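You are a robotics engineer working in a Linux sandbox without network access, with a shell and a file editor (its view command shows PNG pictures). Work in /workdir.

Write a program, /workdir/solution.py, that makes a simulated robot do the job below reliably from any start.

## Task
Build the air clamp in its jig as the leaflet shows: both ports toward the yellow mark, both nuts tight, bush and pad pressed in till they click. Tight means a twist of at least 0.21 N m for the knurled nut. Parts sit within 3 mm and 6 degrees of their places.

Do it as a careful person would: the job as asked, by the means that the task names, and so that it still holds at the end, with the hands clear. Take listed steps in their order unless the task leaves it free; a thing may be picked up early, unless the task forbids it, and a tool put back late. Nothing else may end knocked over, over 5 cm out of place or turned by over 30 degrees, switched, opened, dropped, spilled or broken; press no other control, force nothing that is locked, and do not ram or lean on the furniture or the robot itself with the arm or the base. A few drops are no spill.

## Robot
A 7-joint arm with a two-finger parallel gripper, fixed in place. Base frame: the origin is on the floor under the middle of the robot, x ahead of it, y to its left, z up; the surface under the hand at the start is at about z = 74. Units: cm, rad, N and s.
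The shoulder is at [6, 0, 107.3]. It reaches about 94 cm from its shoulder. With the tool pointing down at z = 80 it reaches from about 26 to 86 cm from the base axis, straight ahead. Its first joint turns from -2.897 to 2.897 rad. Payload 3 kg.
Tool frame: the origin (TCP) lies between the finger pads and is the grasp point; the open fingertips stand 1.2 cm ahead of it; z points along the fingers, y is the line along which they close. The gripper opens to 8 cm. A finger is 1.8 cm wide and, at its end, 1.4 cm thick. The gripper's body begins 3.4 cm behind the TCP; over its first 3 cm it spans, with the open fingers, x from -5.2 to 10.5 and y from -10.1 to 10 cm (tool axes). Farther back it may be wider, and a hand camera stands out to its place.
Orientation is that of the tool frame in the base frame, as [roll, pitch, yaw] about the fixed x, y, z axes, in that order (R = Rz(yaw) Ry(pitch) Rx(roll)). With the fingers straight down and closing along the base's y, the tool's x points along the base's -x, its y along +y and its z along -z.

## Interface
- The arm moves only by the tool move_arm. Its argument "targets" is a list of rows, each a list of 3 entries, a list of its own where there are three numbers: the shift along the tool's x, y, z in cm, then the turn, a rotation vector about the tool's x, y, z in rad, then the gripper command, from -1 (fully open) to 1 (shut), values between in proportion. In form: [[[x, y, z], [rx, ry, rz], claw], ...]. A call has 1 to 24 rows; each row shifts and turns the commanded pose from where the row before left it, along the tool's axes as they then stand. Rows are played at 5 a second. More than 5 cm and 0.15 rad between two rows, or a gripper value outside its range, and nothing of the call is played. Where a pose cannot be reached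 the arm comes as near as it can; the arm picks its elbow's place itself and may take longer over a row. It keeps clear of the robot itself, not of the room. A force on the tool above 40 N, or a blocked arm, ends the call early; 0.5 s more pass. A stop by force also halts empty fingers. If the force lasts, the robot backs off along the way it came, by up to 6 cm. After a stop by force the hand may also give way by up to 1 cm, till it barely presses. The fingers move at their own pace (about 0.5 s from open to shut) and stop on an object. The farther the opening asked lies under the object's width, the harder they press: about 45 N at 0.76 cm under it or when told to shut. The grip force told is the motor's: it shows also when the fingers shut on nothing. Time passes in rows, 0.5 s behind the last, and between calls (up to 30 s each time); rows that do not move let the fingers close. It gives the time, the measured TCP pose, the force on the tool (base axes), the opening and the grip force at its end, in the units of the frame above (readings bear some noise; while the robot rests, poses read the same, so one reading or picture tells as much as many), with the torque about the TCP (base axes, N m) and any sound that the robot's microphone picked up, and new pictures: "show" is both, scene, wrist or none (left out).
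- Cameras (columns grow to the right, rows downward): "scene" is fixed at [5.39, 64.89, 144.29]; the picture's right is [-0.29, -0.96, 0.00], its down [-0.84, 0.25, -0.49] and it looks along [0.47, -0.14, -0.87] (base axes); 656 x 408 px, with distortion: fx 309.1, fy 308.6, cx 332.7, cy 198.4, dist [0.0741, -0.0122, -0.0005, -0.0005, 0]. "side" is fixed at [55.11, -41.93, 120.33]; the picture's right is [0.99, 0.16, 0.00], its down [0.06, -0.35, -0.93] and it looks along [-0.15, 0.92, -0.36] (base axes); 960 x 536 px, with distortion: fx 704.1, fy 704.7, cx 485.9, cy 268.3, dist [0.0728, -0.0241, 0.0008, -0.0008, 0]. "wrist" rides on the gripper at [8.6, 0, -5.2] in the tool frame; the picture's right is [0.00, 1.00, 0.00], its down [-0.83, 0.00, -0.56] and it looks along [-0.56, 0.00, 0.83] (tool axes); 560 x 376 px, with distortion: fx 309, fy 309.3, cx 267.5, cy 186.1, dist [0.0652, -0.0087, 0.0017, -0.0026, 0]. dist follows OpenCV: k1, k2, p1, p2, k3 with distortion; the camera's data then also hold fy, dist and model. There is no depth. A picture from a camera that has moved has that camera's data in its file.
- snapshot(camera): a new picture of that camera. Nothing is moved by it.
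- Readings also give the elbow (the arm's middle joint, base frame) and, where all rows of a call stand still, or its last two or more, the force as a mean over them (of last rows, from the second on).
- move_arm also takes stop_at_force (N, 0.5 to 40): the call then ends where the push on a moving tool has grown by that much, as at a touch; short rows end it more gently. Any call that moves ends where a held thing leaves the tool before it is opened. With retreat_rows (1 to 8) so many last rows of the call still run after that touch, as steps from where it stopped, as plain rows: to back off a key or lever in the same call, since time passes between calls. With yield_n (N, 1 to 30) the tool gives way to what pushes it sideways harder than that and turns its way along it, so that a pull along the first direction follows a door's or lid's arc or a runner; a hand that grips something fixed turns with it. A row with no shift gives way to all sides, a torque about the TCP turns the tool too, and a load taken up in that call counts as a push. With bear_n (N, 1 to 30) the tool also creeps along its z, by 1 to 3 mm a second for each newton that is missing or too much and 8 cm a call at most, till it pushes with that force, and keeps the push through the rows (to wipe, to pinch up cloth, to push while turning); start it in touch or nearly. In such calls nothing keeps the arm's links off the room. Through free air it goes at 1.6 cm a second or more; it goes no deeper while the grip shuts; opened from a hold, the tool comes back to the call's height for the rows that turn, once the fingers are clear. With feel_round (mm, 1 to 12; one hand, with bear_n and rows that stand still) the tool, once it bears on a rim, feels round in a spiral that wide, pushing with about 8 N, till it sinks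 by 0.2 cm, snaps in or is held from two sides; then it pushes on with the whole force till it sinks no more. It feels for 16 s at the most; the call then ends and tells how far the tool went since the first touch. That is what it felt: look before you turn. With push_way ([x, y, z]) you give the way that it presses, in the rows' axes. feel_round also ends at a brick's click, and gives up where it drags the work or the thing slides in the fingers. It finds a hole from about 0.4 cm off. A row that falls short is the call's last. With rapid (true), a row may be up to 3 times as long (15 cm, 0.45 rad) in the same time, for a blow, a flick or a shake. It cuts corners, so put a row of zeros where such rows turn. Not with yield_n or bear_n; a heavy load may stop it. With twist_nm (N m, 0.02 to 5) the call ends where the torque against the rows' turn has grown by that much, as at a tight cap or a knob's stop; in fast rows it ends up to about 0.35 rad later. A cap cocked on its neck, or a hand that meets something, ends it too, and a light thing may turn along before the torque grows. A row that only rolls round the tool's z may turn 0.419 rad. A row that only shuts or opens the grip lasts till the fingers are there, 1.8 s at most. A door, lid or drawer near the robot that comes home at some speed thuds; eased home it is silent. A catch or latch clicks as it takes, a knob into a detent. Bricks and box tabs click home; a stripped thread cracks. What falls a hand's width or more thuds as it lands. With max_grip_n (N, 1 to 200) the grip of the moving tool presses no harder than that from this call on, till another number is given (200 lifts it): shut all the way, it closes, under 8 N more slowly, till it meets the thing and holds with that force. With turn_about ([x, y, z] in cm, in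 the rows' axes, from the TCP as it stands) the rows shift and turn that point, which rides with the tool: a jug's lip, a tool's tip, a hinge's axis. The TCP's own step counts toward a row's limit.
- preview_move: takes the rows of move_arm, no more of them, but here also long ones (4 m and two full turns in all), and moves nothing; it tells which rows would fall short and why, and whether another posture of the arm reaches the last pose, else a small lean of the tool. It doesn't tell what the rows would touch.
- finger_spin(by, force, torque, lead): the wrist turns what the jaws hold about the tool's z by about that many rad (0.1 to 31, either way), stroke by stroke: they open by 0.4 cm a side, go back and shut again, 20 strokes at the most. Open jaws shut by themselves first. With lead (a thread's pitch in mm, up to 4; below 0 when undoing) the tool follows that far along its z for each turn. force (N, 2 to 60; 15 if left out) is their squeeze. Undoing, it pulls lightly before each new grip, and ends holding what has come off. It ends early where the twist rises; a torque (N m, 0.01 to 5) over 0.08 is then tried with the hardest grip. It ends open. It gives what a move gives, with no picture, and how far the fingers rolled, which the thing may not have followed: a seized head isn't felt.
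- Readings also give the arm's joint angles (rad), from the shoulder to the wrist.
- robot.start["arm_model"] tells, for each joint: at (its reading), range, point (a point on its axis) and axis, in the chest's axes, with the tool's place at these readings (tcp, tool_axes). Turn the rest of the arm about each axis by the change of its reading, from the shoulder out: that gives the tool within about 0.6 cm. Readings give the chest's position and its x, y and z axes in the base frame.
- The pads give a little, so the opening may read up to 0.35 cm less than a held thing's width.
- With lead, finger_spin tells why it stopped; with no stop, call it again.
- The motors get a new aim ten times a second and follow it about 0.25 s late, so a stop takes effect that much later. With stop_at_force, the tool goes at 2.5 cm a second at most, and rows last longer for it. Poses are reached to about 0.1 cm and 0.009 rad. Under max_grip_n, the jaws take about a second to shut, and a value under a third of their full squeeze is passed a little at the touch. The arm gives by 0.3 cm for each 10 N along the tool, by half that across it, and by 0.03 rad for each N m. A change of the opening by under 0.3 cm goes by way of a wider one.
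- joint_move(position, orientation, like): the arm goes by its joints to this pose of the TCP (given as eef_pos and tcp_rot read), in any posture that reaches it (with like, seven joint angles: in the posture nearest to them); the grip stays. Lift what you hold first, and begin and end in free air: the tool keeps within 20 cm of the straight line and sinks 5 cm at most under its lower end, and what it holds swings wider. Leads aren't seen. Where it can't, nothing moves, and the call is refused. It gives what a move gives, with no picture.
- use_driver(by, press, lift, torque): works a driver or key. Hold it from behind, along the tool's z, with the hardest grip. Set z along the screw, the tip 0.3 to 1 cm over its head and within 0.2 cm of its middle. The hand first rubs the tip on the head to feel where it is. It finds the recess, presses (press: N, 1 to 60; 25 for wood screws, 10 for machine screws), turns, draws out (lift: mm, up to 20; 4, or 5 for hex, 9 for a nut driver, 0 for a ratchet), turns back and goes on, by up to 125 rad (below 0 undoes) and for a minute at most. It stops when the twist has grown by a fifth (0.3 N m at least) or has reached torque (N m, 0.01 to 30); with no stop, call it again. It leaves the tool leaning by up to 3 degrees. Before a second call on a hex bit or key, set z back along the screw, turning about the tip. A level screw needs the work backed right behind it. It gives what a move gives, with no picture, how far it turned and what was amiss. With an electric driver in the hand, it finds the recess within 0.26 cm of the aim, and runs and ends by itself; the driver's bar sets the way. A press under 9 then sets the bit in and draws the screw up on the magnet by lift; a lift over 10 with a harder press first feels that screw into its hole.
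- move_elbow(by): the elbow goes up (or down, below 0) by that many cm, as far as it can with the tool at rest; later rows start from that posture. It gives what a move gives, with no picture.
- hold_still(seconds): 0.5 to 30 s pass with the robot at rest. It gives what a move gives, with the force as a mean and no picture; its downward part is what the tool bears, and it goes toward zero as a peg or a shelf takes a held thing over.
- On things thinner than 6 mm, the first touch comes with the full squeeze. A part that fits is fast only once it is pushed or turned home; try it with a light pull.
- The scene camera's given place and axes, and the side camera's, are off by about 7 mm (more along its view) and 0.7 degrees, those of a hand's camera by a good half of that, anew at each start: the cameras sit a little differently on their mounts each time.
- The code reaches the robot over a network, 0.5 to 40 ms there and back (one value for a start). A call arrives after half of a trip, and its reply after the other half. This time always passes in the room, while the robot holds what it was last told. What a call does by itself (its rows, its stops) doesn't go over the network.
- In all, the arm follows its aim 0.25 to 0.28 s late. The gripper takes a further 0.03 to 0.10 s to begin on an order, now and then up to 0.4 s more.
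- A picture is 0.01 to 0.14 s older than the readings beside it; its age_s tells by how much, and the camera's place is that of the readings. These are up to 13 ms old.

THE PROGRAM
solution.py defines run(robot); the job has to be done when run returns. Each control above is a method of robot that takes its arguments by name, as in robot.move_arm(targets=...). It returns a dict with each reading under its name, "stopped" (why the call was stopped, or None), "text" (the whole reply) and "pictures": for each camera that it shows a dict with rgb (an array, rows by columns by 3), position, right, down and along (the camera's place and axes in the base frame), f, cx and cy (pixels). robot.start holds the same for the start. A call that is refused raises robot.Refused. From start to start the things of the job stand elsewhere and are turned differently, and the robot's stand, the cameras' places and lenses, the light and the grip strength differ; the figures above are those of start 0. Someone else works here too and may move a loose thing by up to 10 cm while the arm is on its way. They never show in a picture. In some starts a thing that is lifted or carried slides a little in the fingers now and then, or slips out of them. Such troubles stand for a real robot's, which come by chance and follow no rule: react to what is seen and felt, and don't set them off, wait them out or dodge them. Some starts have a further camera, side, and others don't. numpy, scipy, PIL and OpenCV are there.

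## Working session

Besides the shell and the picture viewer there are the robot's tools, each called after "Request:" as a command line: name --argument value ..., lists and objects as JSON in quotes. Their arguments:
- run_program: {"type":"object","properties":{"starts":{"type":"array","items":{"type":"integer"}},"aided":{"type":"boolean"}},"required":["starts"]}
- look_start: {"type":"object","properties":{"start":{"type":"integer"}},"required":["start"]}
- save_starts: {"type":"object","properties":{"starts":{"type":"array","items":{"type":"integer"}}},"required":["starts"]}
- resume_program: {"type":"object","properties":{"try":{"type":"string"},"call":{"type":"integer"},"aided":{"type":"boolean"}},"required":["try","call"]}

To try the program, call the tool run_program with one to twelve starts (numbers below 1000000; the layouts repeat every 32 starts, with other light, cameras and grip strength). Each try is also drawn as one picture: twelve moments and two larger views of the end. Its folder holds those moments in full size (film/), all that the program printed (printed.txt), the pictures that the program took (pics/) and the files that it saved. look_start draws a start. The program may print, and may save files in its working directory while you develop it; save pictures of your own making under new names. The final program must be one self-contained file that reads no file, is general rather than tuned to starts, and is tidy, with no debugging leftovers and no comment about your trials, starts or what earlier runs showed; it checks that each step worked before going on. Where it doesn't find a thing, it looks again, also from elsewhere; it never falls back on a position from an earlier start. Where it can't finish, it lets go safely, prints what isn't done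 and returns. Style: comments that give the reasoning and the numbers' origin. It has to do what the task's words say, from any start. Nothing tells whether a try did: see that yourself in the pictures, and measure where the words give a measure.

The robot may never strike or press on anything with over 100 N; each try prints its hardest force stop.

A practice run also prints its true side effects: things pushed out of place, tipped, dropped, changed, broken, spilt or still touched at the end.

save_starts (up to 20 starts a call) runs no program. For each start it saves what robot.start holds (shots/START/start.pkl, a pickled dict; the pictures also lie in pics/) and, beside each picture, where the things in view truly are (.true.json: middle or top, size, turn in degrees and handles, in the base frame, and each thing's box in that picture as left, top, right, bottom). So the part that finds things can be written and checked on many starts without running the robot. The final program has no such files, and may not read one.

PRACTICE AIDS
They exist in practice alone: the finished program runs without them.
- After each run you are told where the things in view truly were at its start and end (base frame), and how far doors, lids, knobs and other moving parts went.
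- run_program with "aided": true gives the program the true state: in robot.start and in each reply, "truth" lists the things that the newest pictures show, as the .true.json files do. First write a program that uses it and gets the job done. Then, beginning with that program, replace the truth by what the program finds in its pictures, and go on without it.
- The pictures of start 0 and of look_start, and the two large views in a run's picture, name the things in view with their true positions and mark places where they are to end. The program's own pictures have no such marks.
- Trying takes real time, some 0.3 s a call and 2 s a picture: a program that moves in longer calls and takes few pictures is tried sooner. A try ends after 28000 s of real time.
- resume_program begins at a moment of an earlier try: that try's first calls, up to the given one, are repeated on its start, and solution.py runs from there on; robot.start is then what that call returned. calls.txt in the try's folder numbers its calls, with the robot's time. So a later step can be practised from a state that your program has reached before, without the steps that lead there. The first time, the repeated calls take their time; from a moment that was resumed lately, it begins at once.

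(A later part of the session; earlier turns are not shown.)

```bash
cd /workdir; cat src/f_job.py
```

```text
# ------------------------------------------------------------------------------------ handling

KINDS = ["rear block", "front block", "barrel", "piston", "ring", "ring", "spacer", "bush", "nut", "nut",
         "pad", "holder"]
CLEAR_Z = 30.0                  # over the bench: the fingers then pass over leaflet and cabinet
PEGS, PEG_SEAT = (-2.2, 2.2), 1.8            # where the washers lie on their holder


class Worker:
    """Knows where the parts are; fetches, carries and puts them down."""

    def __init__(self, robot):
        self.robot, self.arm = robot, Arm(robot)
        self.bench_z, self.room, self.jig, self.held = BENCH_Z, None, None, None
        self.parts, self.wanted = [], list(KINDS)

    def loose(self, kind):
        return [part for part in self.parts if part.kind == kind and not part.fitted]

    def missing(self):
        kinds = list(self.wanted)
        for part in self.parts:
            if part.kind in kinds:
                kinds.remove(part.kind)
        return kinds

    # ---- looking

    def look(self):
        return self.arm.view(self.held)

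    def look_from(self, tool):
        if self.arm.play(self.arm.swing(tool), look=True):
            raise Trouble("stopped while looking round: " + self.arm.reading["stopped"])
        self.arm.reckon()
        return self.look()

    def over(self, direction, radius, height=33.0):
        """Tipped back by 0.3 rad, the camera looks nearly straight down."""
        place = SHOULDER * (1, 1, 0) + polar(direction, radius) + UP * (self.bench_z + height)
        return Pose(place, tool_axes(direction, -0.3))

    def aimed_at(self, point, twist, lean, distance):
        R = tool_axes(bearing(point) + twist, lean)
        camera = Pose(R=R) @ self.arm.mount.pose
        return Pose(point - distance * camera.R[:, 2] - camera.p, R)

    def overview(self, shift=0.0):
        """Seven overlapping views of the bench round the jig; `shift` gives other standpoints."""
        middle = bearing(self.jig.pose.p) + 0.15 * shift
        return [self.look_from(self.over(middle + turn, radius - 5 * abs(shift))) for turn, radius in
                ((-0.5, 46), (0, 44), (0.5, 46), (0.45, 66), (0.15, 66), (-0.15, 66), (-0.45, 66))]

    def rise(self, height):
        aim = self.arm.aim
        self.arm.play(self.arm.line(aim.shifted(UP * max(self.bench_z + height - aim.p[2], 0.0)), 2.5))

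    def survey(self):
        """Finds the jig, calibrates the camera on it, then finds the parts and the bench's borders."""
        self.rise(36.0)
        start = bearing(self.arm.tool.p)
        for radius, turn in [(r, t) for r in (52, 64, 42) for t in (0.0, 0.5, -0.5, 1.0, -1.0, 1.5, -1.5)]:
            self.jig = find_jig(self.look_from(self.over(start + turn, radius, 36.0)), self.bench_z)
            if self.jig:
                break
        else:
            raise Trouble("the jig was not found")
        self.jig.fitted, self.parts = True, [self.jig]
        views = self.overview()
        # Seen with the hand turned all ways, the jig shows up the error of the camera's mount.
        close = [self.look_from(self.aimed_at(self.jig.pose.p + UP, *how)) for how in
                 ((-1.3, 0.0, 29), (0, -0.35, 26), (1.5, -0.1, 28), (3.0, -0.5, 26), (2.6, 0.05, 30))]
        fit([self.jig], close, freedom=(1, 1, 0.1, 0, 0, 0.2), search=16, radii=(4, 3, 3, 2, 1.5),
            mount_freedom=(0.4,) * 3 + (0.012,) * 3)
        views += close
        for _ in range(3):
            self.find_missing(views)
            fit(self.parts, views, self.parts, freedom=(1, 1, 0.05, 0, 0, 0.2), search=0, radii=(2, 2, 1.5, 1.5),
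                mount_freedom=(0.2,) * 3 + (0.006,) * 3)
            self.parts = [part for part in self.parts if part.fitted or support(part, views, self.parts)[0] > 0.62]
            if not self.missing():
                break
        self.bench_z = float(np.median([part.pose.p[2] for part in self.parts]))
        for part in self.parts:
            part.pose.p[2] = self.bench_z
        self.room = Room(views, self.jig)
        if self.missing():
            self.search()
        for peg in PEGS:
            self.parts.append(Part("washer", Pose()))
            self.parts[-1].peg = peg
            self.wanted.append("washer")
        self.follow_holder()

    def find_missing(self, views):
        self.parts += find_parts(self.missing(), views, Plan(self.jig.pose.p, 50.0, 0.15), self.bench_z, self.parts)

    def follow_holder(self):
        """Black on black, the washers hardly show; they are where their holder's pegs are."""
        for part in self.loose("washer"):
            if part.peg:
                part.pose = self.loose("holder")[0].pose @ standing(part.peg, 0, PEG_SEAT)

    def gone(self, part, views):
        """Whether a loose part's place is in plain view, and the part is not there."""
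        if part.fitted or part.held or part.peg:
            return False
        score, seen = support(part, views, self.parts)
        return seen > 0.7 and score < 0.3

    def floors(self):
        """The level faces of jig and clamp that a dropped part may come to lie on: (height, test for points)."""
        def over(part, box):
            return lambda points: (np.abs(part.pose.local(points)[..., :2]) < box[1:4:2]).all(-1)

        faces = [(part, part.shape.boxes[-1 if part is self.jig else 0]) for part in self.parts
                 if part.fitted and len(part.shape.boxes)]
        return [(part.pose.p[2] + box[5], over(part, box)) for part, box in faces]

    def on_bench(self, points):
        return (self.room.inset(points) > 0.7) & ~self.floors()[0][1](points)

    def views_of(self, point, nearest):
        """Views of a point from three sides, each from as near as the hand has room."""
        spheres, views = self.obstacles(), []
        for twist in (-1.0, 0.9, 2.8):
            tools = (self.aimed_at(point, twist, lean, distance)
                     for distance in np.arange(nearest, 50.0, 3.0) for lean in (0.0, -0.3, 0.3))
            tool = next((t for t in tools if reachable(t) and clearance(t, 8.0, spheres, self.bench_z) > 2.0), None)
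            if tool:
                self.travel(tool, 8.0)
                views.append(self.look())
        return views

    def examine(self, guess):
        """Finds out from close by whether a round part is about there, and how it lies."""
        kind, floor = guess.kind, guess.floor
        self.parts.append(guess)                     # the hand has to keep off it
        views = self.views_of(guess.middle, 20.0 + guess.shape.reach)
        self.parts.remove(guess)
        plan = Plan(guess.middle, 3.0 + guess.shape.reach, 0.15)
        places = stray_places(kind, views, plan, floor, self.parts, lambda points: self.room.inset(points) > 0.5)
        guesses = [guess] + [part for place in places[:1] for part in resting_guesses(kind, place)]
        part = best_guess(guesses, views, self.parts)
        if part:
            self.parts.append(part)
        return part

    def search(self, near=None):
        """Looks for what has been moved or dropped: round `near`, all over the bench, on the jig, and again."""
        self.rise(CLEAR_Z)
        for shift in (None, 0.0, "jig", 1.0, -1.0)[near is None:]:
            floors, half = [(self.bench_z, self.on_bench)], 50.0
            if shift is None:
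                radius = np.clip(apart(near, SHOULDER) - 6.0, 38.0, 66.0)
                views = [self.look_from(self.over(bearing(near) + side / radius, radius - back, CLEAR_Z))
                         for side, back in ((-11.0, 0.0), (0.0, 6.0), (11.0, 0.0))]
            elif shift == "jig":
                views, floors, half = self.views_of(self.jig.pose.p + UP * 5.0, 30.0), self.floors(), 12.0
            else:
                views = self.overview(shift)
            self.parts = [part for part in self.parts if not self.gone(part, views)]
            plan = Plan(self.jig.pose.p, half, 0.15)
            self.parts += find_parts([kind for kind in self.missing() if kind not in RESTS], views, plan,
                                     self.bench_z, self.parts)
            for kind, (floor, allowed) in product(set(self.missing()) & set(RESTS), floors):
                guesses = find_parts([kind], views, plan, floor, self.parts) if floor == self.bench_z else []
                guesses += [Part(kind, Pose(place)) for place in stray_places(kind, views, plan, floor, self.parts, allowed)[:2]]
                for guess in guesses:
                    if kind in self.missing():
                        self.examine(guess)
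            self.rise(CLEAR_Z)
            if not self.missing():
                return self.follow_holder()
        raise Trouble("not found: " + ", ".join(self.missing()))

    # ---- moving

    def obstacles(self, without=(), extra=()):
        """Spheres on everything that stands. The hand comes from above, so it cannot go under an overhang."""
        found = [self.room.spheres]
        for part in [*self.parts, *extra]:
            if not part.held and part not in without:
                drops = np.arange(0.0, max(part.floor - self.bench_z, 0.1), 2.5)
                found += [part.spheres(part.pose.shifted(-UP * drop)) for drop in drops]
        return np.vstack(found)

    def travel(self, goal, opening=None):
        """Up, round and down to the goal, no higher than hand and load need to pass everything."""
        arm, spheres = self.arm, self.obstacles()

        def free(tool):
            gap = clearance(tool, 8.0, spheres, self.bench_z)
            if self.held:
                shape = self.held.shape
                body = np.c_[shape.low, shape.high].reshape(1, 6)
                gap = min(gap, box_gap(body, spheres_in(tool @ self.held.pose, spheres, 20.0)))
            return gap > 1.8

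        z = max(arm.aim.p[2], goal.p[2])
        while True:
            start, end = (Pose([*pose.p[:2], z], pose.R) for pose in (arm.aim, goal))
            across = arm.swing(end, start)
            if z >= self.bench_z + CLEAR_Z or all(map(free, across)):
                break
            z += 2.0
        stopped = arm.play(arm.line(start, 2.5), rest=1)
        if opening:                                  # only now: lower down the fingers may lack the room
            arm.set_opening(opening)
        stopped = stopped or arm.play(across, rest=1)
        if not stopped:
            arm.raise_elbow()
            stopped = arm.play(arm.line(goal, 2.5), look=True)
        if stopped or arm.leaning:
            raise Mishap("stopped on the way: " + (stopped or "the arm touched something"))
        arm.reckon()

    # ---- taking

    def options(self, part, pose, play=None, without=(), extra=()):
        spheres = self.obstacles([part, *without], extra)
        return grip_options(part, pose, play or GRIPS[part.kind].play, spheres, self.bench_z)

    def movable(self):
        return [part for part in self.parts if part.kind in GRIPS and not part.fitted]

    def make_room(self, part, pose, play=None):
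        """The ways to hold the part at `pose`; loose parts that leave it none are first moved aside."""
        options = self.options(part, pose, play)
        if options:
            return options
        movable = [other for other in self.movable() if other is not part]
        tools = [tool for _, tool in sorted(self.options(part, pose, play, movable).values(), key=lambda o: -o[0])]
        if not tools:
            raise Trouble("there is no room for the hand at the " + part.kind)

        def gap(tool, other, there):
            return clearance(tool, GRIPS[part.kind].width + 1.6, other.spheres(there), -np.inf)

        tool = min(tools, key=lambda tool: sum(gap(tool, other, other.pose) < 0.5 for other in movable))
        for other in movable:
            if gap(tool, other, other.pose) < 0.5:
                self.restage(other, lambda there, _: gap(tool, other, there) > 2.5)
        return self.options(part, pose, play)

    def restage(self, part, suits):
        """Carries a part to the roomiest place for which suits(pose, ways to hold it there) holds."""
        take = self.options(part, part.pose)
        turns = (0.0,) if GRIPS[part.kind].turns is None else (0.0, np.pi, np.pi / 2, -np.pi / 2)
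        for place, turn in product(self.free_places(part)[:40], turns):
            pose = standing(*place, bearing(place) + turn)
            there = self.options(part, pose)
            pairs = pairings(take, there)
            if pairs and suits(pose, there):
                self.pick(part, pairs[0][1])
                return self.set_down(pose, pairs[0][2])
        raise Trouble("there is no place to put the " + part.kind)

    def stand_up(self, part):
        """Tips a fallen part toward upright; one that lies upside down needs this twice."""
        spheres = self.obstacles([part])
        holds = [(merit, tool.inverse() @ part.pose) for merit, tool in cross_grips(part, spheres, self.bench_z)]
        hold, pose, tool = landing(part, holds, self.free_places(part)[:12], spheres, self.bench_z)
        self.pick(part, part.pose @ hold.inverse())
        self.set_down(pose, tool)
        self.settle(part)

    def settle(self, part):
        """A round part that was let go askew is looked at anew: it may have dropped either way, or rolled."""
        if part.kind in RESTS:
            self.parts.remove(part)
            tilt = min(RESTS[part.kind], key=lambda rest: abs(rest - part.pose.tilt))
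            if not self.examine(resting(part.kind, np.r_[part.middle[:2], self.bench_z], tilt, part.azimuth)):
                self.search(part.pose.p)

    def fetch(self, kind, put):
        """Takes a loose part in one of the ways that `put` offers; returns the tool pose for putting it.

        Where no way of holding it suits both places, it is first set down somewhere roomier.
        """
        for _ in range(3):
            takes = [(part, self.options(part, part.pose)) for part in self.loose(kind)]
            choices = [(*pair, part) for part, take in takes for pair in pairings(take, put)[:1]]
            if choices:
                _, take, tool, part = max(choices, key=lambda choice: choice[0])
                self.pick(part, take)
                return tool
            part, take = max(takes, key=lambda entry: len(entry[1]))
            if take:
                self.restage(part, lambda _, there: any(there[key][0] > put[key][0] - 0.3 for key in put if key in there))
            else:
                self.make_room(part, part.pose)
        raise Trouble("there is no way to carry the " + kind)

    def free_places(self, part):
        """Places on the bench in easy reach and well inside its borders, the roomiest first."""
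        spheres, middle = self.obstacles([part]), bearing(self.jig.pose.p)
        places = [SHOULDER * (1, 1, 0) + polar(middle + turn, radius) + UP * self.bench_z
                  for turn in np.arange(-0.6, 0.61, 0.08) for radius in range(42, 70, 4)]
        room = [min(np.hypot(*(spheres[:, :2] - place[:2]).T).min(), self.room.inset(place) - 2.0, 12.0)
                - 0.03 * apart(place, part.world(self.arm.tool).p) for place in places]
        return [places[k] for k in np.argsort(room)[::-1]]

    def locate(self, part, views, search):
        """Refits a part that is about to be taken, and makes sure that it is there."""
        shown = self.loose("holder")[0] if part.peg else part
        fit([shown], views, self.parts, search=search)
        if support(shown, views[-1:], self.parts)[0] < 0.35:
            self.parts.remove(shown)
            raise Mishap("the " + shown.kind + " is not where it was")
        self.follow_holder()

    def pick(self, part, tool):
        arm, grip = self.arm, GRIPS[part.kind]
        offset = part.pose.inverse() @ tool.shifted(-0.22 * UP * bool(part.peg))     # room for a deeper grip
        self.travel(tool.shifted(UP * 7.0), grip.width + 2 * grip.play)
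        views = [self.look()]
        self.locate(part, views, 10)
        goal = part.pose @ offset
        if arm.feel(goal, 6.0, look=True) or arm.leaning:
            if arm.tool.p[2] > goal.p[2] + 0.3 or arm.leaning:
                raise Mishap("the arm touched something on its way to the " + part.kind)
            offset = part.pose.inverse() @ Pose([*goal.p[:2], arm.tool.p[2] + 0.05], goal.R)
        views.append(self.look())
        self.locate(part, views, 0)
        arm.trim(lambda: (part.pose @ offset).p - arm.tool.p, 0.1)
        arm.claw = 1.0
        arm.play([], rest=3)
        if not -0.45 < arm.opening - grip.width < 0.2:
            arm.set_opening(grip.width + 2 * grip.play)
            arm.play([], rest=3)
            self.parts.remove(part)
            raise Mishap("the fingers missed the " + part.kind)
        part.pose, part.held, part.peg, self.held = arm.tool.inverse() @ part.pose, True, None, part
        arm.play(arm.line(arm.aim.shifted(UP * 3.0), 1.0), look=True)
        self.measure_held(self.look())

    def holding(self):
        return self.arm.opening > GRIPS[self.held.kind].width - 0.6

    def measure_held(self, view):
        """One picture tells little of depth and tilt, so these are kept unless the part has plainly slid."""
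        part, before = self.held, self.held.pose
        if not self.holding():
            raise Mishap("the " + part.kind + " slipped out")
        fit([part], [view], self.parts, (0.3, 0.3, 0.3, 0.1, 0.1, 0.02), search=16)
        slid, score = part.pose, support(part, [view], self.parts)[0]
        part.pose = before
        fit([part], [view], self.parts, (0.1, 0.1, 0, 0.01, 0.01, 0.01), search=8)
        gain = score - support(part, [view], self.parts)[0]
        if gain > (-0.03 if abs(before.local(slid.p)[2]) > 0.25 else 0.15):
            part.pose = slid
        view.carried = [Part(part.kind, part.world(view.tool))]
        if (before.inverse() @ part.pose).tilt > 0.1:
            raise Mishap("the " + part.kind + " has tipped in the fingers")

    # ---- putting

    def tool_for(self, pose, planned):
        """The tool pose near the planned one that brings the held part to this pose."""
        part = self.held
        if GRIPS[part.kind].turns is None:           # a round part may be turned any way
            axis = (planned @ part.pose).R[:, 2]
            pose = Pose(pose.p, rotation(np.cross(axis, pose.R[:, 2])) @ (planned @ part.pose).R)
        return pose @ part.pose.inverse()

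    def height(self):
        return self.held.world(self.arm.tool).p[2]

    def lower(self, z, force=6.0, speed=1.2):
        """Lowers the held part by feel until its underside is at z; True if it touched before."""
        return self.arm.feel(self.arm.aim.shifted(UP * (z - self.height())), force, speed, rest=2)

    def let_go(self, pose, play=0.3):
        """Takes the load off the part, opens the fingers and rises; the part is then at about `pose`."""
        arm, part = self.arm, self.held
        if arm.aim.p[2] < arm.tool.p[2] - 0.12:
            arm.play([Pose([*arm.aim.p[:2], arm.tool.p[2]], arm.aim.R)], rest=1)
        arm.set_opening(GRIPS[part.kind].width + 2 * play)
        arm.play([], rest=2)
        part.pose, part.held, self.held = pose, False, None
        if arm.feel(arm.aim.shifted(UP * 5.0), 10.0, look=True):
            raise Mishap("the hand caught on something as it left the " + part.kind)

    def set_down(self, pose, planned):
        """Puts the held part on the bench."""
        self.travel(self.tool_for(pose.shifted(UP * 2.0), planned))
        self.measure_held(self.look())
        self.lower(pose.p[2] - 0.4, 4.0)
        self.let_go(Pose([*self.held.world(self.arm.tool).p[:2], pose.p[2]], pose.R), 0.5)

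    def empty_hand(self):
        """Puts down what the hand still holds; what has slipped out counts as missing."""
        arm, part = self.arm, self.held
        arm.play([], rest=3)
        if part and self.holding():
            _, pose, tool = landing(part, [(0.0, part.pose)], self.free_places(part)[:12], self.obstacles(), self.bench_z)
            self.set_down(pose, tool)
            self.settle(part)
        elif part:
            self.parts.remove(part)
            self.held = None

    def recover(self):
        """After a mishap: empties the hand, finds out anew where things are and stands up what has fallen."""
        near = self.arm.tool.p
        self.empty_hand()
        self.search(near)
        for _ in range(6):
            fallen = [part for part in self.parts if part.pose.tilt > 0.3]
            if not fallen:
                return
            self.stand_up(fallen[0])
        raise Trouble("a fallen part does not stay upright")
```

```bash
cd /workdir; cat src/g_build.py src/e_plan.py
```

```text
# ------------------------------------------------------------------------------------ assembly

PITCH = 0.125                   # of the M8 tie rods
SNUG, PROOF, TORQUE = 0.15, 0.22, 0.3        # N m: half way; just over the 0.21 asked for; that and a margin
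STROKE = 1.95                   # any wider, and a finger would come within 7 mm of the piston rod
SHORT = 0.08                    # a nut is first run down to this gap: twice the error of its height
NUDGES = [(0, 0), (0, 0), (0.08, 0), (-0.08, 0), (0, 0.08), (0, -0.08)]   # about the error of a fit


class Assembly(Worker):
    """The leaflet's steps. The heights of the seats follow from the parts' sizes."""

    def __init__(self, robot):
        super().__init__(robot)
        self.built = {}
        self.wrenches = {}                           # for each nut on its rod: the tool, from the nut, as a stroke begins

    def on(self, part, z, x=0.0):
        """A seat that follows the part as that is measured anew; the ports go toward the mark."""
        return lambda: standing(*part.pose.apply((x, 0, z)), self.jig.pose.yaw)

    def line_up(self, seat, put, entry, mates, nudge):
        """Holds the part 3 mm over the height `entry`, upright on the axis of `seat()`."""
        arm, views = self.arm, []

        def place(gap):
            return Pose([*(seat().p[:2] + nudge), entry + gap], seat().R)

        for gap in (3.0, 0.3):
            goal = self.tool_for(place(gap), put)
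            if not views:
                self.travel(goal)
            elif arm.feel(goal, 6.0, look=True) and self.height() > entry + 0.6:
                raise Mishap("the " + self.held.kind + " touched something above its place")
            views.append(self.look())
            self.measure_held(views[-1])
            for mate in mates:
                fit([mate], views, self.parts, (0.1, 0.1, 0, 0, 0, 0.01), search=0, radii=(3, 2, 1.5))
        arm.trim(lambda: (place(0.0).p - self.held.world(arm.tool).p) * (1, 1, 0), 0.055)

    def insert(self, kind, seat, entry, mates, end=None, slack=0.25, put=None):
        """Fetches a part and lowers it onto its seat, or to the height `end` if it is to slide the rest."""
        goal = seat().p[2] if end is None else end
        put = put or self.make_room(self.loose(kind)[0], Pose([*seat().p[:2], goal], seat().R), 0.25)
        tool = self.fetch(kind, put)
        self.arm.sounds.clear()
        for tries, nudge in enumerate(NUDGES):
            try:
                self.line_up(seat, tool, entry, mates, nudge)
                self.lower(goal - 0.4 * (end is None), 6.0 + min(tries, 3))
            except Mishap:
                if self.holding() or apart(self.held.world(self.arm.tool).p, seat().p) > 0.5:
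                    raise
            # What slips out right over its place may have dropped in; the check that follows will tell.
            if self.height() < goal + slack or not self.holding():
                return
            self.arm.feel(self.arm.aim.shifted(UP * (entry + 1.0 - self.height())), 15.0)
        raise Mishap("the " + kind + " does not go in")

    def leave(self, seat, play=0.3):
        """Lets go of the part on its seat and checks that it is there."""
        part = self.held
        self.let_go(seat, play)
        self.confirm(part)

    def confirm(self, part):
        """Looks from further sides, and from right above, while the part shows too little to tell."""
        part.fitted, views = True, []
        for twist in (None, 0.6, 2.2):
            if twist:
                self.travel(self.aimed_at(np.r_[part.pose.p[:2], part.top], twist, -0.4, self.jig.top + 29.0 - part.top))
            views.append(self.look())
            fit([part], views, self.parts, (0.1, 0.1, 0.05, 0, 0, 0.02), search=0, radii=(3, 2, 1.5))
            score, seen = support(part, views, self.parts)
            if score > 0.45 and seen > 0.25:
                break
        if score < 0.3:
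            self.parts.remove(part)
            raise Mishap("the " + part.kind + " is not in its place")
        self.built[part.kind] = part

    def press_home(self, seat, straddle):
        """Presses the held part in till it clicks: first in the grip, then with the fingertips."""
        arm, part = self.arm, self.held
        for force in (12.0, 17.0):                   # from about 20 N on the part slides in the fingers
            if self.holding() and not arm.clicked:
                self.lower(self.height() - 0.9, force, 0.5)
        upright = tool_axes(heading_of(arm.aim.R))
        self.let_go(seat)
        if not arm.clicked:
            self.travel(Pose([*seat.p[:2], part.top + TIP + 1.5], upright), straddle)
            for force in (20.0, 32.0):
                if not arm.clicked:
                    arm.feel(Pose([*seat.p[:2], part.top + TIP - 1.2], upright), force, 0.6, rest=2)
            arm.play(arm.line(arm.aim.shifted(UP * 6.0), 1.0))
        self.confirm(part)
        if not arm.clicked:
            raise Trouble("the " + part.kind + " does not click in")

    def stroke(self, angle, step, torque):
        """From open fingers at a nut: grips and turns. Returns how far, and whether the torque stopped it.

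        finger_spin is of no use here: its strokes of over 2.5 rad swing a finger into the piston rod.
        """
        arm, start = self.arm, self.arm.aim
        arm.claw = 1.0
        arm.play([start, start, start.shifted(-0.06 * UP)])          # 2 N keep it on the thread
        if arm.opening < GRIPS["nut"].width - 0.5:
            raise Trouble("a nut has come off its rod")
        before = heading_of(arm.tool.R)
        stopped = arm.roll(angle, step, twist_nm=torque)
        return wrap(before - heading_of(arm.tool.R)), bool(stopped)

    def turn_back(self, nut, look):
        """Opens the fingers, follows the nut down and turns the hand back for the next stroke."""
        arm, start = self.arm, self.wrenches[nut]
        arm.set_opening(GRIPS["nut"].width + 0.8)
        arm.play([arm.aim] + arm.line(Pose(nut.pose.p + start.p, arm.aim.R), 0.5))
        arm.roll(wrap(heading_of(arm.aim.R) - heading_of(start.R)), look=look)

    def run_down(self, tip, seat):
        """Starts the held nut on its thread and runs it down to just short of the washer."""
        arm, nut, held = self.arm, self.held, self.holding()
        self.wrenches[nut] = Pose(arm.tool.p - [*tip.p[:2], self.height()], arm.aim.R)
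        nut.pose, nut.held, self.held = standing(*tip.p[:2], self.height() if held else tip.p[2]), False, None
        if held:
            arm.roll(STROKE, bear_n=3.0)
        for count in range(32):                      # 17 strokes do it if the thread catches at once
            self.turn_back(nut, look=count % 2 == 0)
            if count % 2 == 0:
                view, expected = self.look(), nut.pose.p[2]
                fit([nut], [view], self.parts, (0, 0, 0.2, 0, 0, 0), search=0, radii=(4, 3, 2, 1.5))
                if support(nut, [view], self.parts)[0] < 0.25:
                    self.parts.remove(nut)
                    raise Mishap("the nut has come off the rod")
                if abs(nut.pose.p[2] - expected) < 0.05:             # averaging beats one picture's 0.2 mm
                    nut.pose.p[2] = (nut.pose.p[2] + 2 * expected) / 3
            left = (nut.pose.p[2] - seat.p[2] - SHORT) / PITCH * 2 * np.pi
            if left < 0.3:
                break
            turned, stopped = self.stroke(min(left, STROKE), 0.4, SNUG)
            nut.pose.p[2] -= PITCH * turned / (2 * np.pi)
            if stopped and left > 3 * STROKE:
                raise Trouble("a nut binds on its thread")
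        else:
            raise Trouble("a nut does not run down")
        arm.play(arm.line(arm.aim.shifted(UP * 5.0), 1.0), look=True)
        self.confirm(nut)

    def wrench(self, nut, torque):
        """Gives a nut one stroke. Returns how far it turned till it met the torque; inf if it did not."""
        arm, start = self.arm, self.wrenches[nut].shifted(nut.pose.p)
        self.travel(start.shifted(UP * 4.0), GRIPS["nut"].width + 1.0)
        if arm.feel(start, 6.0, rest=1):
            raise Mishap("the hand touched something on its way to a nut")
        arm.trim(lambda: start.p - arm.tool.p, 0.08)
        # The torque rises by 0.5 N m per rad or more, and a stop takes 0.3 s: so, slowly.
        turned, stopped = self.stroke(STROKE * 0.6, 0.05, torque)
        arm.set_opening(GRIPS["nut"].width + 1.0)
        arm.play([arm.aim] * 2 + arm.line(arm.aim.shifted(UP * 5.0), 1.5))
        return turned if stopped else np.inf

    def tighten(self):
        """Goes from nut to nut, a stroke each: one pulled down alone would tip the front block."""
        def both(torque):
            return max(self.wrench(nut, torque) for nut in self.wrenches if nut.fitted)

        if not any(both(SNUG) < np.inf for _ in range(12)):
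            raise Trouble("the nuts do not come down")
        for rounds in range(6):
            if both(TORQUE) < 0.2:                   # each met it straight away
                return
            # A weak grip slips before the full torque; what it has reached is then put to the test.
            if rounds >= 2 and both(PROOF) < 0.6:
                return
        raise Trouble("the nuts do not come tight")

    # ---- the steps

    def clear_site(self):
        """Moves away the parts that the hand could hardly get at once the clamp stands."""
        clamp = [Part(kind, self.jig.pose.shifted(UP * (PLATE + z)))
                 for kind, z in (("rear block", 0.0), ("barrel", 2.0), ("piston", 3.4), ("front block", 9.4))]

        def ease(part, pose, extra):
            return max((merit for merit, _ in self.options(part, pose, None, self.movable(), extra).values()), default=-1)

        for part in self.movable():
            if part.kind != "rear block" and ease(part, part.pose, clamp) < min(0.3, ease(part, part.pose, ()) - 0.1):
                self.make_room(part, part.pose)
                self.restage(part, lambda pose, _: ease(part, pose, clamp) > 0.5)

    def rear_block(self):
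        seat = self.on(self.jig, PLATE)
        self.insert("rear block", seat, self.jig.top, [])
        self.leave(seat())

    def first_ring(self):
        rear = self.built["rear block"]
        seat = self.on(rear, 2.6)
        self.insert("ring", seat, rear.pose.p[2] + 3.2, [rear])
        self.leave(seat(), 0.2)

    def barrel(self):
        rear = self.built["rear block"]
        seat = self.on(rear, 2.0)
        self.insert("barrel", seat, self.built["ring"].top, [rear])
        self.leave(seat())

    def piston(self):
        barrel = self.built["barrel"]
        seat = self.on(barrel, 1.4)
        self.insert("piston", seat, barrel.top, [barrel])
        self.leave(seat())

    def onto_rod(self, kind, z):
        """The part is led down the piston rod until the palm is 6 mm from the rod's tip."""
        piston = self.built["piston"]
        seat = self.on(piston, z)
        self.insert(kind, seat, piston.top, [piston], piston.top + 0.6 - PALM - TIP - GRIPS[kind].tips)
        self.leave(seat())

    def front_block(self):
        rear = self.built["rear block"]
        seat = self.on(rear, 9.4)
        self.insert("front block", seat, self.built["piston"].top, [rear])
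        self.leave(seat())

    def bush(self):
        piston, front = self.built["piston"], self.built["front block"]
        seat = self.on(piston, front.top - 1.4 - piston.pose.p[2])
        self.insert("bush", seat, piston.top, [piston], slack=0.5)
        self.press_home(seat(), 1.5)

    def washer(self, x):
        """The fingertips reach below the washer, so it is let go 3 mm over the block."""
        rear = self.built["rear block"]
        seat = self.on(rear, 12.0, x)
        self.insert("washer", seat, rear.top, [rear], seat().p[2] + 0.3)
        self.leave(seat())

    def nut(self, x):
        """The hand stands upright, so that its strokes lie evenly about the line of the rods."""
        rear = self.built["rear block"]
        tip = self.on(rear, 13.1, x)
        tools = [GRIPS["nut"].tool(tip(), 0.0, tip().yaw + side + STROKE / 2, 0.0) for side in (0.0, np.pi)]
        tool = min(tools, key=lambda tool: abs(twist_of(tool) - STROKE / 2 - sum(HEADING_RANGE) / 2))
        self.insert("nut", tip, rear.top, [rear], put={0.0: (worth(np.inf), tool)})
        self.run_down(tip(), self.on(rear, 12.4, x)())

    def pad(self):
        piston = self.built["piston"]
        seat = self.on(piston, 11.6)
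        self.insert("pad", seat, piston.top, [piston], slack=0.5)
        self.press_home(seat(), 0.6)

    def steps(self):
        return [("room round the jig", self.clear_site), ("rear block", self.rear_block),
                ("first ring", self.first_ring), ("barrel", self.barrel), ("piston", self.piston),
                ("spacer", partial(self.onto_rod, "spacer", 1.6)), ("second ring", partial(self.onto_rod, "ring", 3.6)),
                ("front block", self.front_block), ("bush", self.bush),
                ("first washer", partial(self.washer, -TIE)), ("second washer", partial(self.washer, TIE)),
                ("first nut", partial(self.nut, -TIE)), ("second nut", partial(self.nut, TIE)),
                ("tightening", self.tighten), ("pad", self.pad)]

    def attempt(self, name, step):
        for tries in range(7):
            try:
                if tries:
                    self.recover()
                return step()
            except Mishap as mishap:
                print(f"{name}: {mishap}.")
        raise Trouble("it went wrong too often")

    def withdraw(self):
        """Leaves nothing in the fingers and takes the hand clear of everything."""
        arm = self.arm
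        with suppress(Trouble):
            self.empty_hand()
        if self.held:                                # no good place was found: it is lowered where it is
            self.lower(self.bench_z - 0.4, 4.0, 2.5)
        arm.set_opening(min(arm.opening + 0.8, 8.0))
        arm.play([], rest=3)
        self.rise(CLEAR_Z)


def run(robot):
    job = Assembly(robot)
    steps = job.steps()
    try:
        job.survey()
        while steps:
            job.attempt(*steps[0])
            steps.pop(0)
    except Trouble as trouble:
        print(f"Stopped: {trouble}. Not done: {', '.join(name for name, _ in steps)}.")
    job.withdraw()


# --------------------------------------------------------------------------------------- grips

LEANS = (0.0, -0.15, 0.15, -0.3, 0.3, -0.45, -0.6)
TIGHT = 0.25                    # least clearance that is accepted


class Grip:
    """How a kind of part is held: across `width`, the fingertips `tips` above its underside.

    A round part is gripped on its axis from any side. A block is gripped at one of its `spots`
    along its length, with the hand at one of `turns` to it. `play` is the gap at each open finger.
    A part that has fallen over is gripped at `waist` along its axis.
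    """

    def __init__(self, width, tips, play=0.6, leans=LEANS, spots=(0.0,), turns=None, waist=None):
        self.width, self.tips, self.play, self.waist = width, tips, play, waist
        self.leans, self.spots, self.turns = leans, spots, turns

    def tool(self, pose, spot, heading, lean):
        """A leaning finger reaches lowest with one corner, so the grip moves toward that corner."""
        R = tool_axes(heading, lean)
        anchor = np.array([PAD_HALF * np.clip(lean / 0.785, -1, 1), 0.0, TIP])
        rise = (PAD_HALF - abs(anchor[0])) * np.sin(abs(lean))
        return Pose(pose.apply((spot, 0.0, self.tips + rise)) - R @ anchor, R)

    def ways(self, pose):
        """Each way to hold the part: what stays the same while it is carried, the tool, a cost."""
        for lean in self.leans:
            for spot in self.spots:
                if self.turns is None:
                    for heading in pose.yaw + np.arange(36) * np.pi / 18:
                        yield lean, self.tool(pose, spot, heading, lean), 0.8 * abs(lean)
                for turn, cost in self.turns or ():
                    yield ((lean, spot, turn), self.tool(pose, spot, pose.yaw + turn, lean),
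                           cost + 0.8 * abs(lean))


GRIPS = {
    # The body cannot be reached between the tie rods, so the block is lifted by one of them;
    # closing along the line of the rods lets the pads, not friction, bear its overhang.
    "rear block": Grip(0.76, 10.4, 0.8, LEANS[:5], (-TIE, TIE),
                       [(side + off, abs(off)) for side in (-np.pi / 2, np.pi / 2) for off in (0, -0.4, 0.4)]),
    # 3 cm off the middle the fingers miss the port and the hand's body misses the piston rod.
    "front block": Grip(4.96, 0.8, 0.6, LEANS, (-3.1, 3.1), [(0.0, 0.0), (np.pi, 0.0)]),
    # Only a hand that leans far gets down between the tie rods.
    "ring": Grip(3.0, 0.12, 0.5, LEANS + (-0.85,), waist=0.4),
    "barrel": Grip(4.66, 6.3, waist=6.0),
    "piston": Grip(1.16, 9.8, 0.8, waist=5.0),
    "spacer": Grip(2.4, 0.9, waist=1.3),
    "bush": Grip(2.64, 1.65, waist=1.85),
    "washer": Grip(2.3, 0.07, 0.5, LEANS[:5]),
    "nut": Grip(2.96, 1.1, 0.5, waist=1.35),         # the fingertips stay above the jig's plate and the bush
    "pad": Grip(2.6, 0.6, waist=1.3),
}


def reachable(tool):
    """Within the arm's stretch, off the robot's own body, and with the wrist joints mid-range."""
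    outward, sideways, _ = turn_z(bearing(tool.p)).T @ tool.R[:, 2]
    spare = 0.3 * (outward > 0.6)                    # pointing far out, joint 5 takes over part of the turn
    return (stretch(tool) < 71.0 and apart(wrist_point(tool), SHOULDER) > 22.0 and abs(sideways) < 0.47
            and HEADING_RANGE[0] <= twist_of(tool) <= HEADING_RANGE[1] + spare)


def worth(gap):
    """Half a cm of clearance covers the errors; more is welcome but counts for little."""
    return np.interp(gap, (0.0, 0.5, 2.0), (0.0, 0.6, 0.85))


def grip_options(part, pose, play, spheres, bench_z):
    """For the part standing at `pose`: the best tool pose for each way of holding it, with a merit."""
    grip, own, options = GRIPS[part.kind], part.spheres(pose), {}
    spheres = spheres[np.hypot(*(spheres[:, :2] - pose.p[:2]).T) < 48.0]
    for key, tool, cost in grip.ways(pose):
        cost += 0.03 * abs(twist_of(tool) - sum(HEADING_RANGE) / 2)
        if not reachable(tool) or (key in options and options[key][0] >= worth(np.inf) - cost):
            continue
        gap = clearance(tool, grip.width + 2 * play, spheres, bench_z, own)
        merit = worth(gap) - cost
        if gap > TIGHT and (key not in options or merit > options[key][0]):
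            options[key] = merit, tool
    return options


def pairings(take, put):
    """The ways of holding that suit both ends of a carry, best first: (merit, take pose, put pose)."""
    pairs = [(min(take[key][0], put[key][0]) + 0.2 * max(take[key][0], put[key][0]), take[key][1], put[key][1])
             for key in take if key in put]
    return sorted(pairs, key=lambda pair: -pair[0])


def cross_grips(part, spheres, bench_z):
    """Tool poses, with merits, that take a fallen round part across its axis at all kinds of lean."""
    grip, own = GRIPS[part.kind], part.spheres()
    sides = 12 if part.pose.tilt > OVER - 0.1 else 2
    for heading in part.azimuth + 2 * np.pi * np.arange(sides) / sides:
        for lean in (-0.88, -0.6, -0.3, 0.0, 0.25, 0.46):            # the ends: plug or camera just off the bench
            R = tool_axes(heading, lean)
            tool = Pose(part.pose.apply(UP * grip.waist) - 0.55 * R[:, 2], R)      # in the pads' front half
            tool = tool.shifted(UP * max(part.floor + 0.1 - tips_height(tool), 0.0))
            gap = clearance(tool, grip.width + 2 * grip.play, spheres, bench_z, own) if reachable(tool) else 0.0
            if gap > TIGHT:
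                yield worth(gap), tool


def landing(part, holds, places, spheres, bench_z):
    """The best way to put a part down, as near upright as it will go: (hold, its pose, tool).

    `holds` are poses of the part in the hand, with merits. Leaning the hand the other way tips the part
    by up to 1.3 rad at bench level, and one let go within 0.33 rad of a rest drops into that.
    """
    ways = []
    for (merit, hold), lean in product(holds, np.arange(-1.2, 0.5, 0.04)):
        tilt = Pose(R=tool_axes(0.0, lean) @ hold.R).tilt
        rest = min(RESTS.get(part.kind, (0,)), key=lambda rest: abs(rest - tilt))
        if abs(rest - tilt) < 0.33:
            ways.append((rest + 2 * abs(rest - tilt) - 0.4 * merit, hold, lean))
    for _, hold, lean in sorted(ways, key=lambda way: way[0]):
        for place, twist in product(places, (0.0, 0.5, -0.5, 2.7, np.pi)):
            pose = part.shape.laid(place, tool_axes(bearing(place) + twist, lean) @ hold.R)
            tool = pose @ hold.inverse()
            drop = UP * max(bench_z + 0.05 - tips_height(tool), 0.0)             # the fingertips may get there first
            tool = tool.shifted(drop)
            if drop[2] > 0.9 or tool.apply(HAND_CORNERS)[:, 2].min() < bench_z + TIGHT:
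                break
            if reachable(tool) and clearance(tool, 8.0, spheres, bench_z, part.spheres(pose.shifted(drop))) > TIGHT:
                return hold, pose.shifted(drop), tool
    raise Trouble("there is no way to put the " + part.kind + " down")
```

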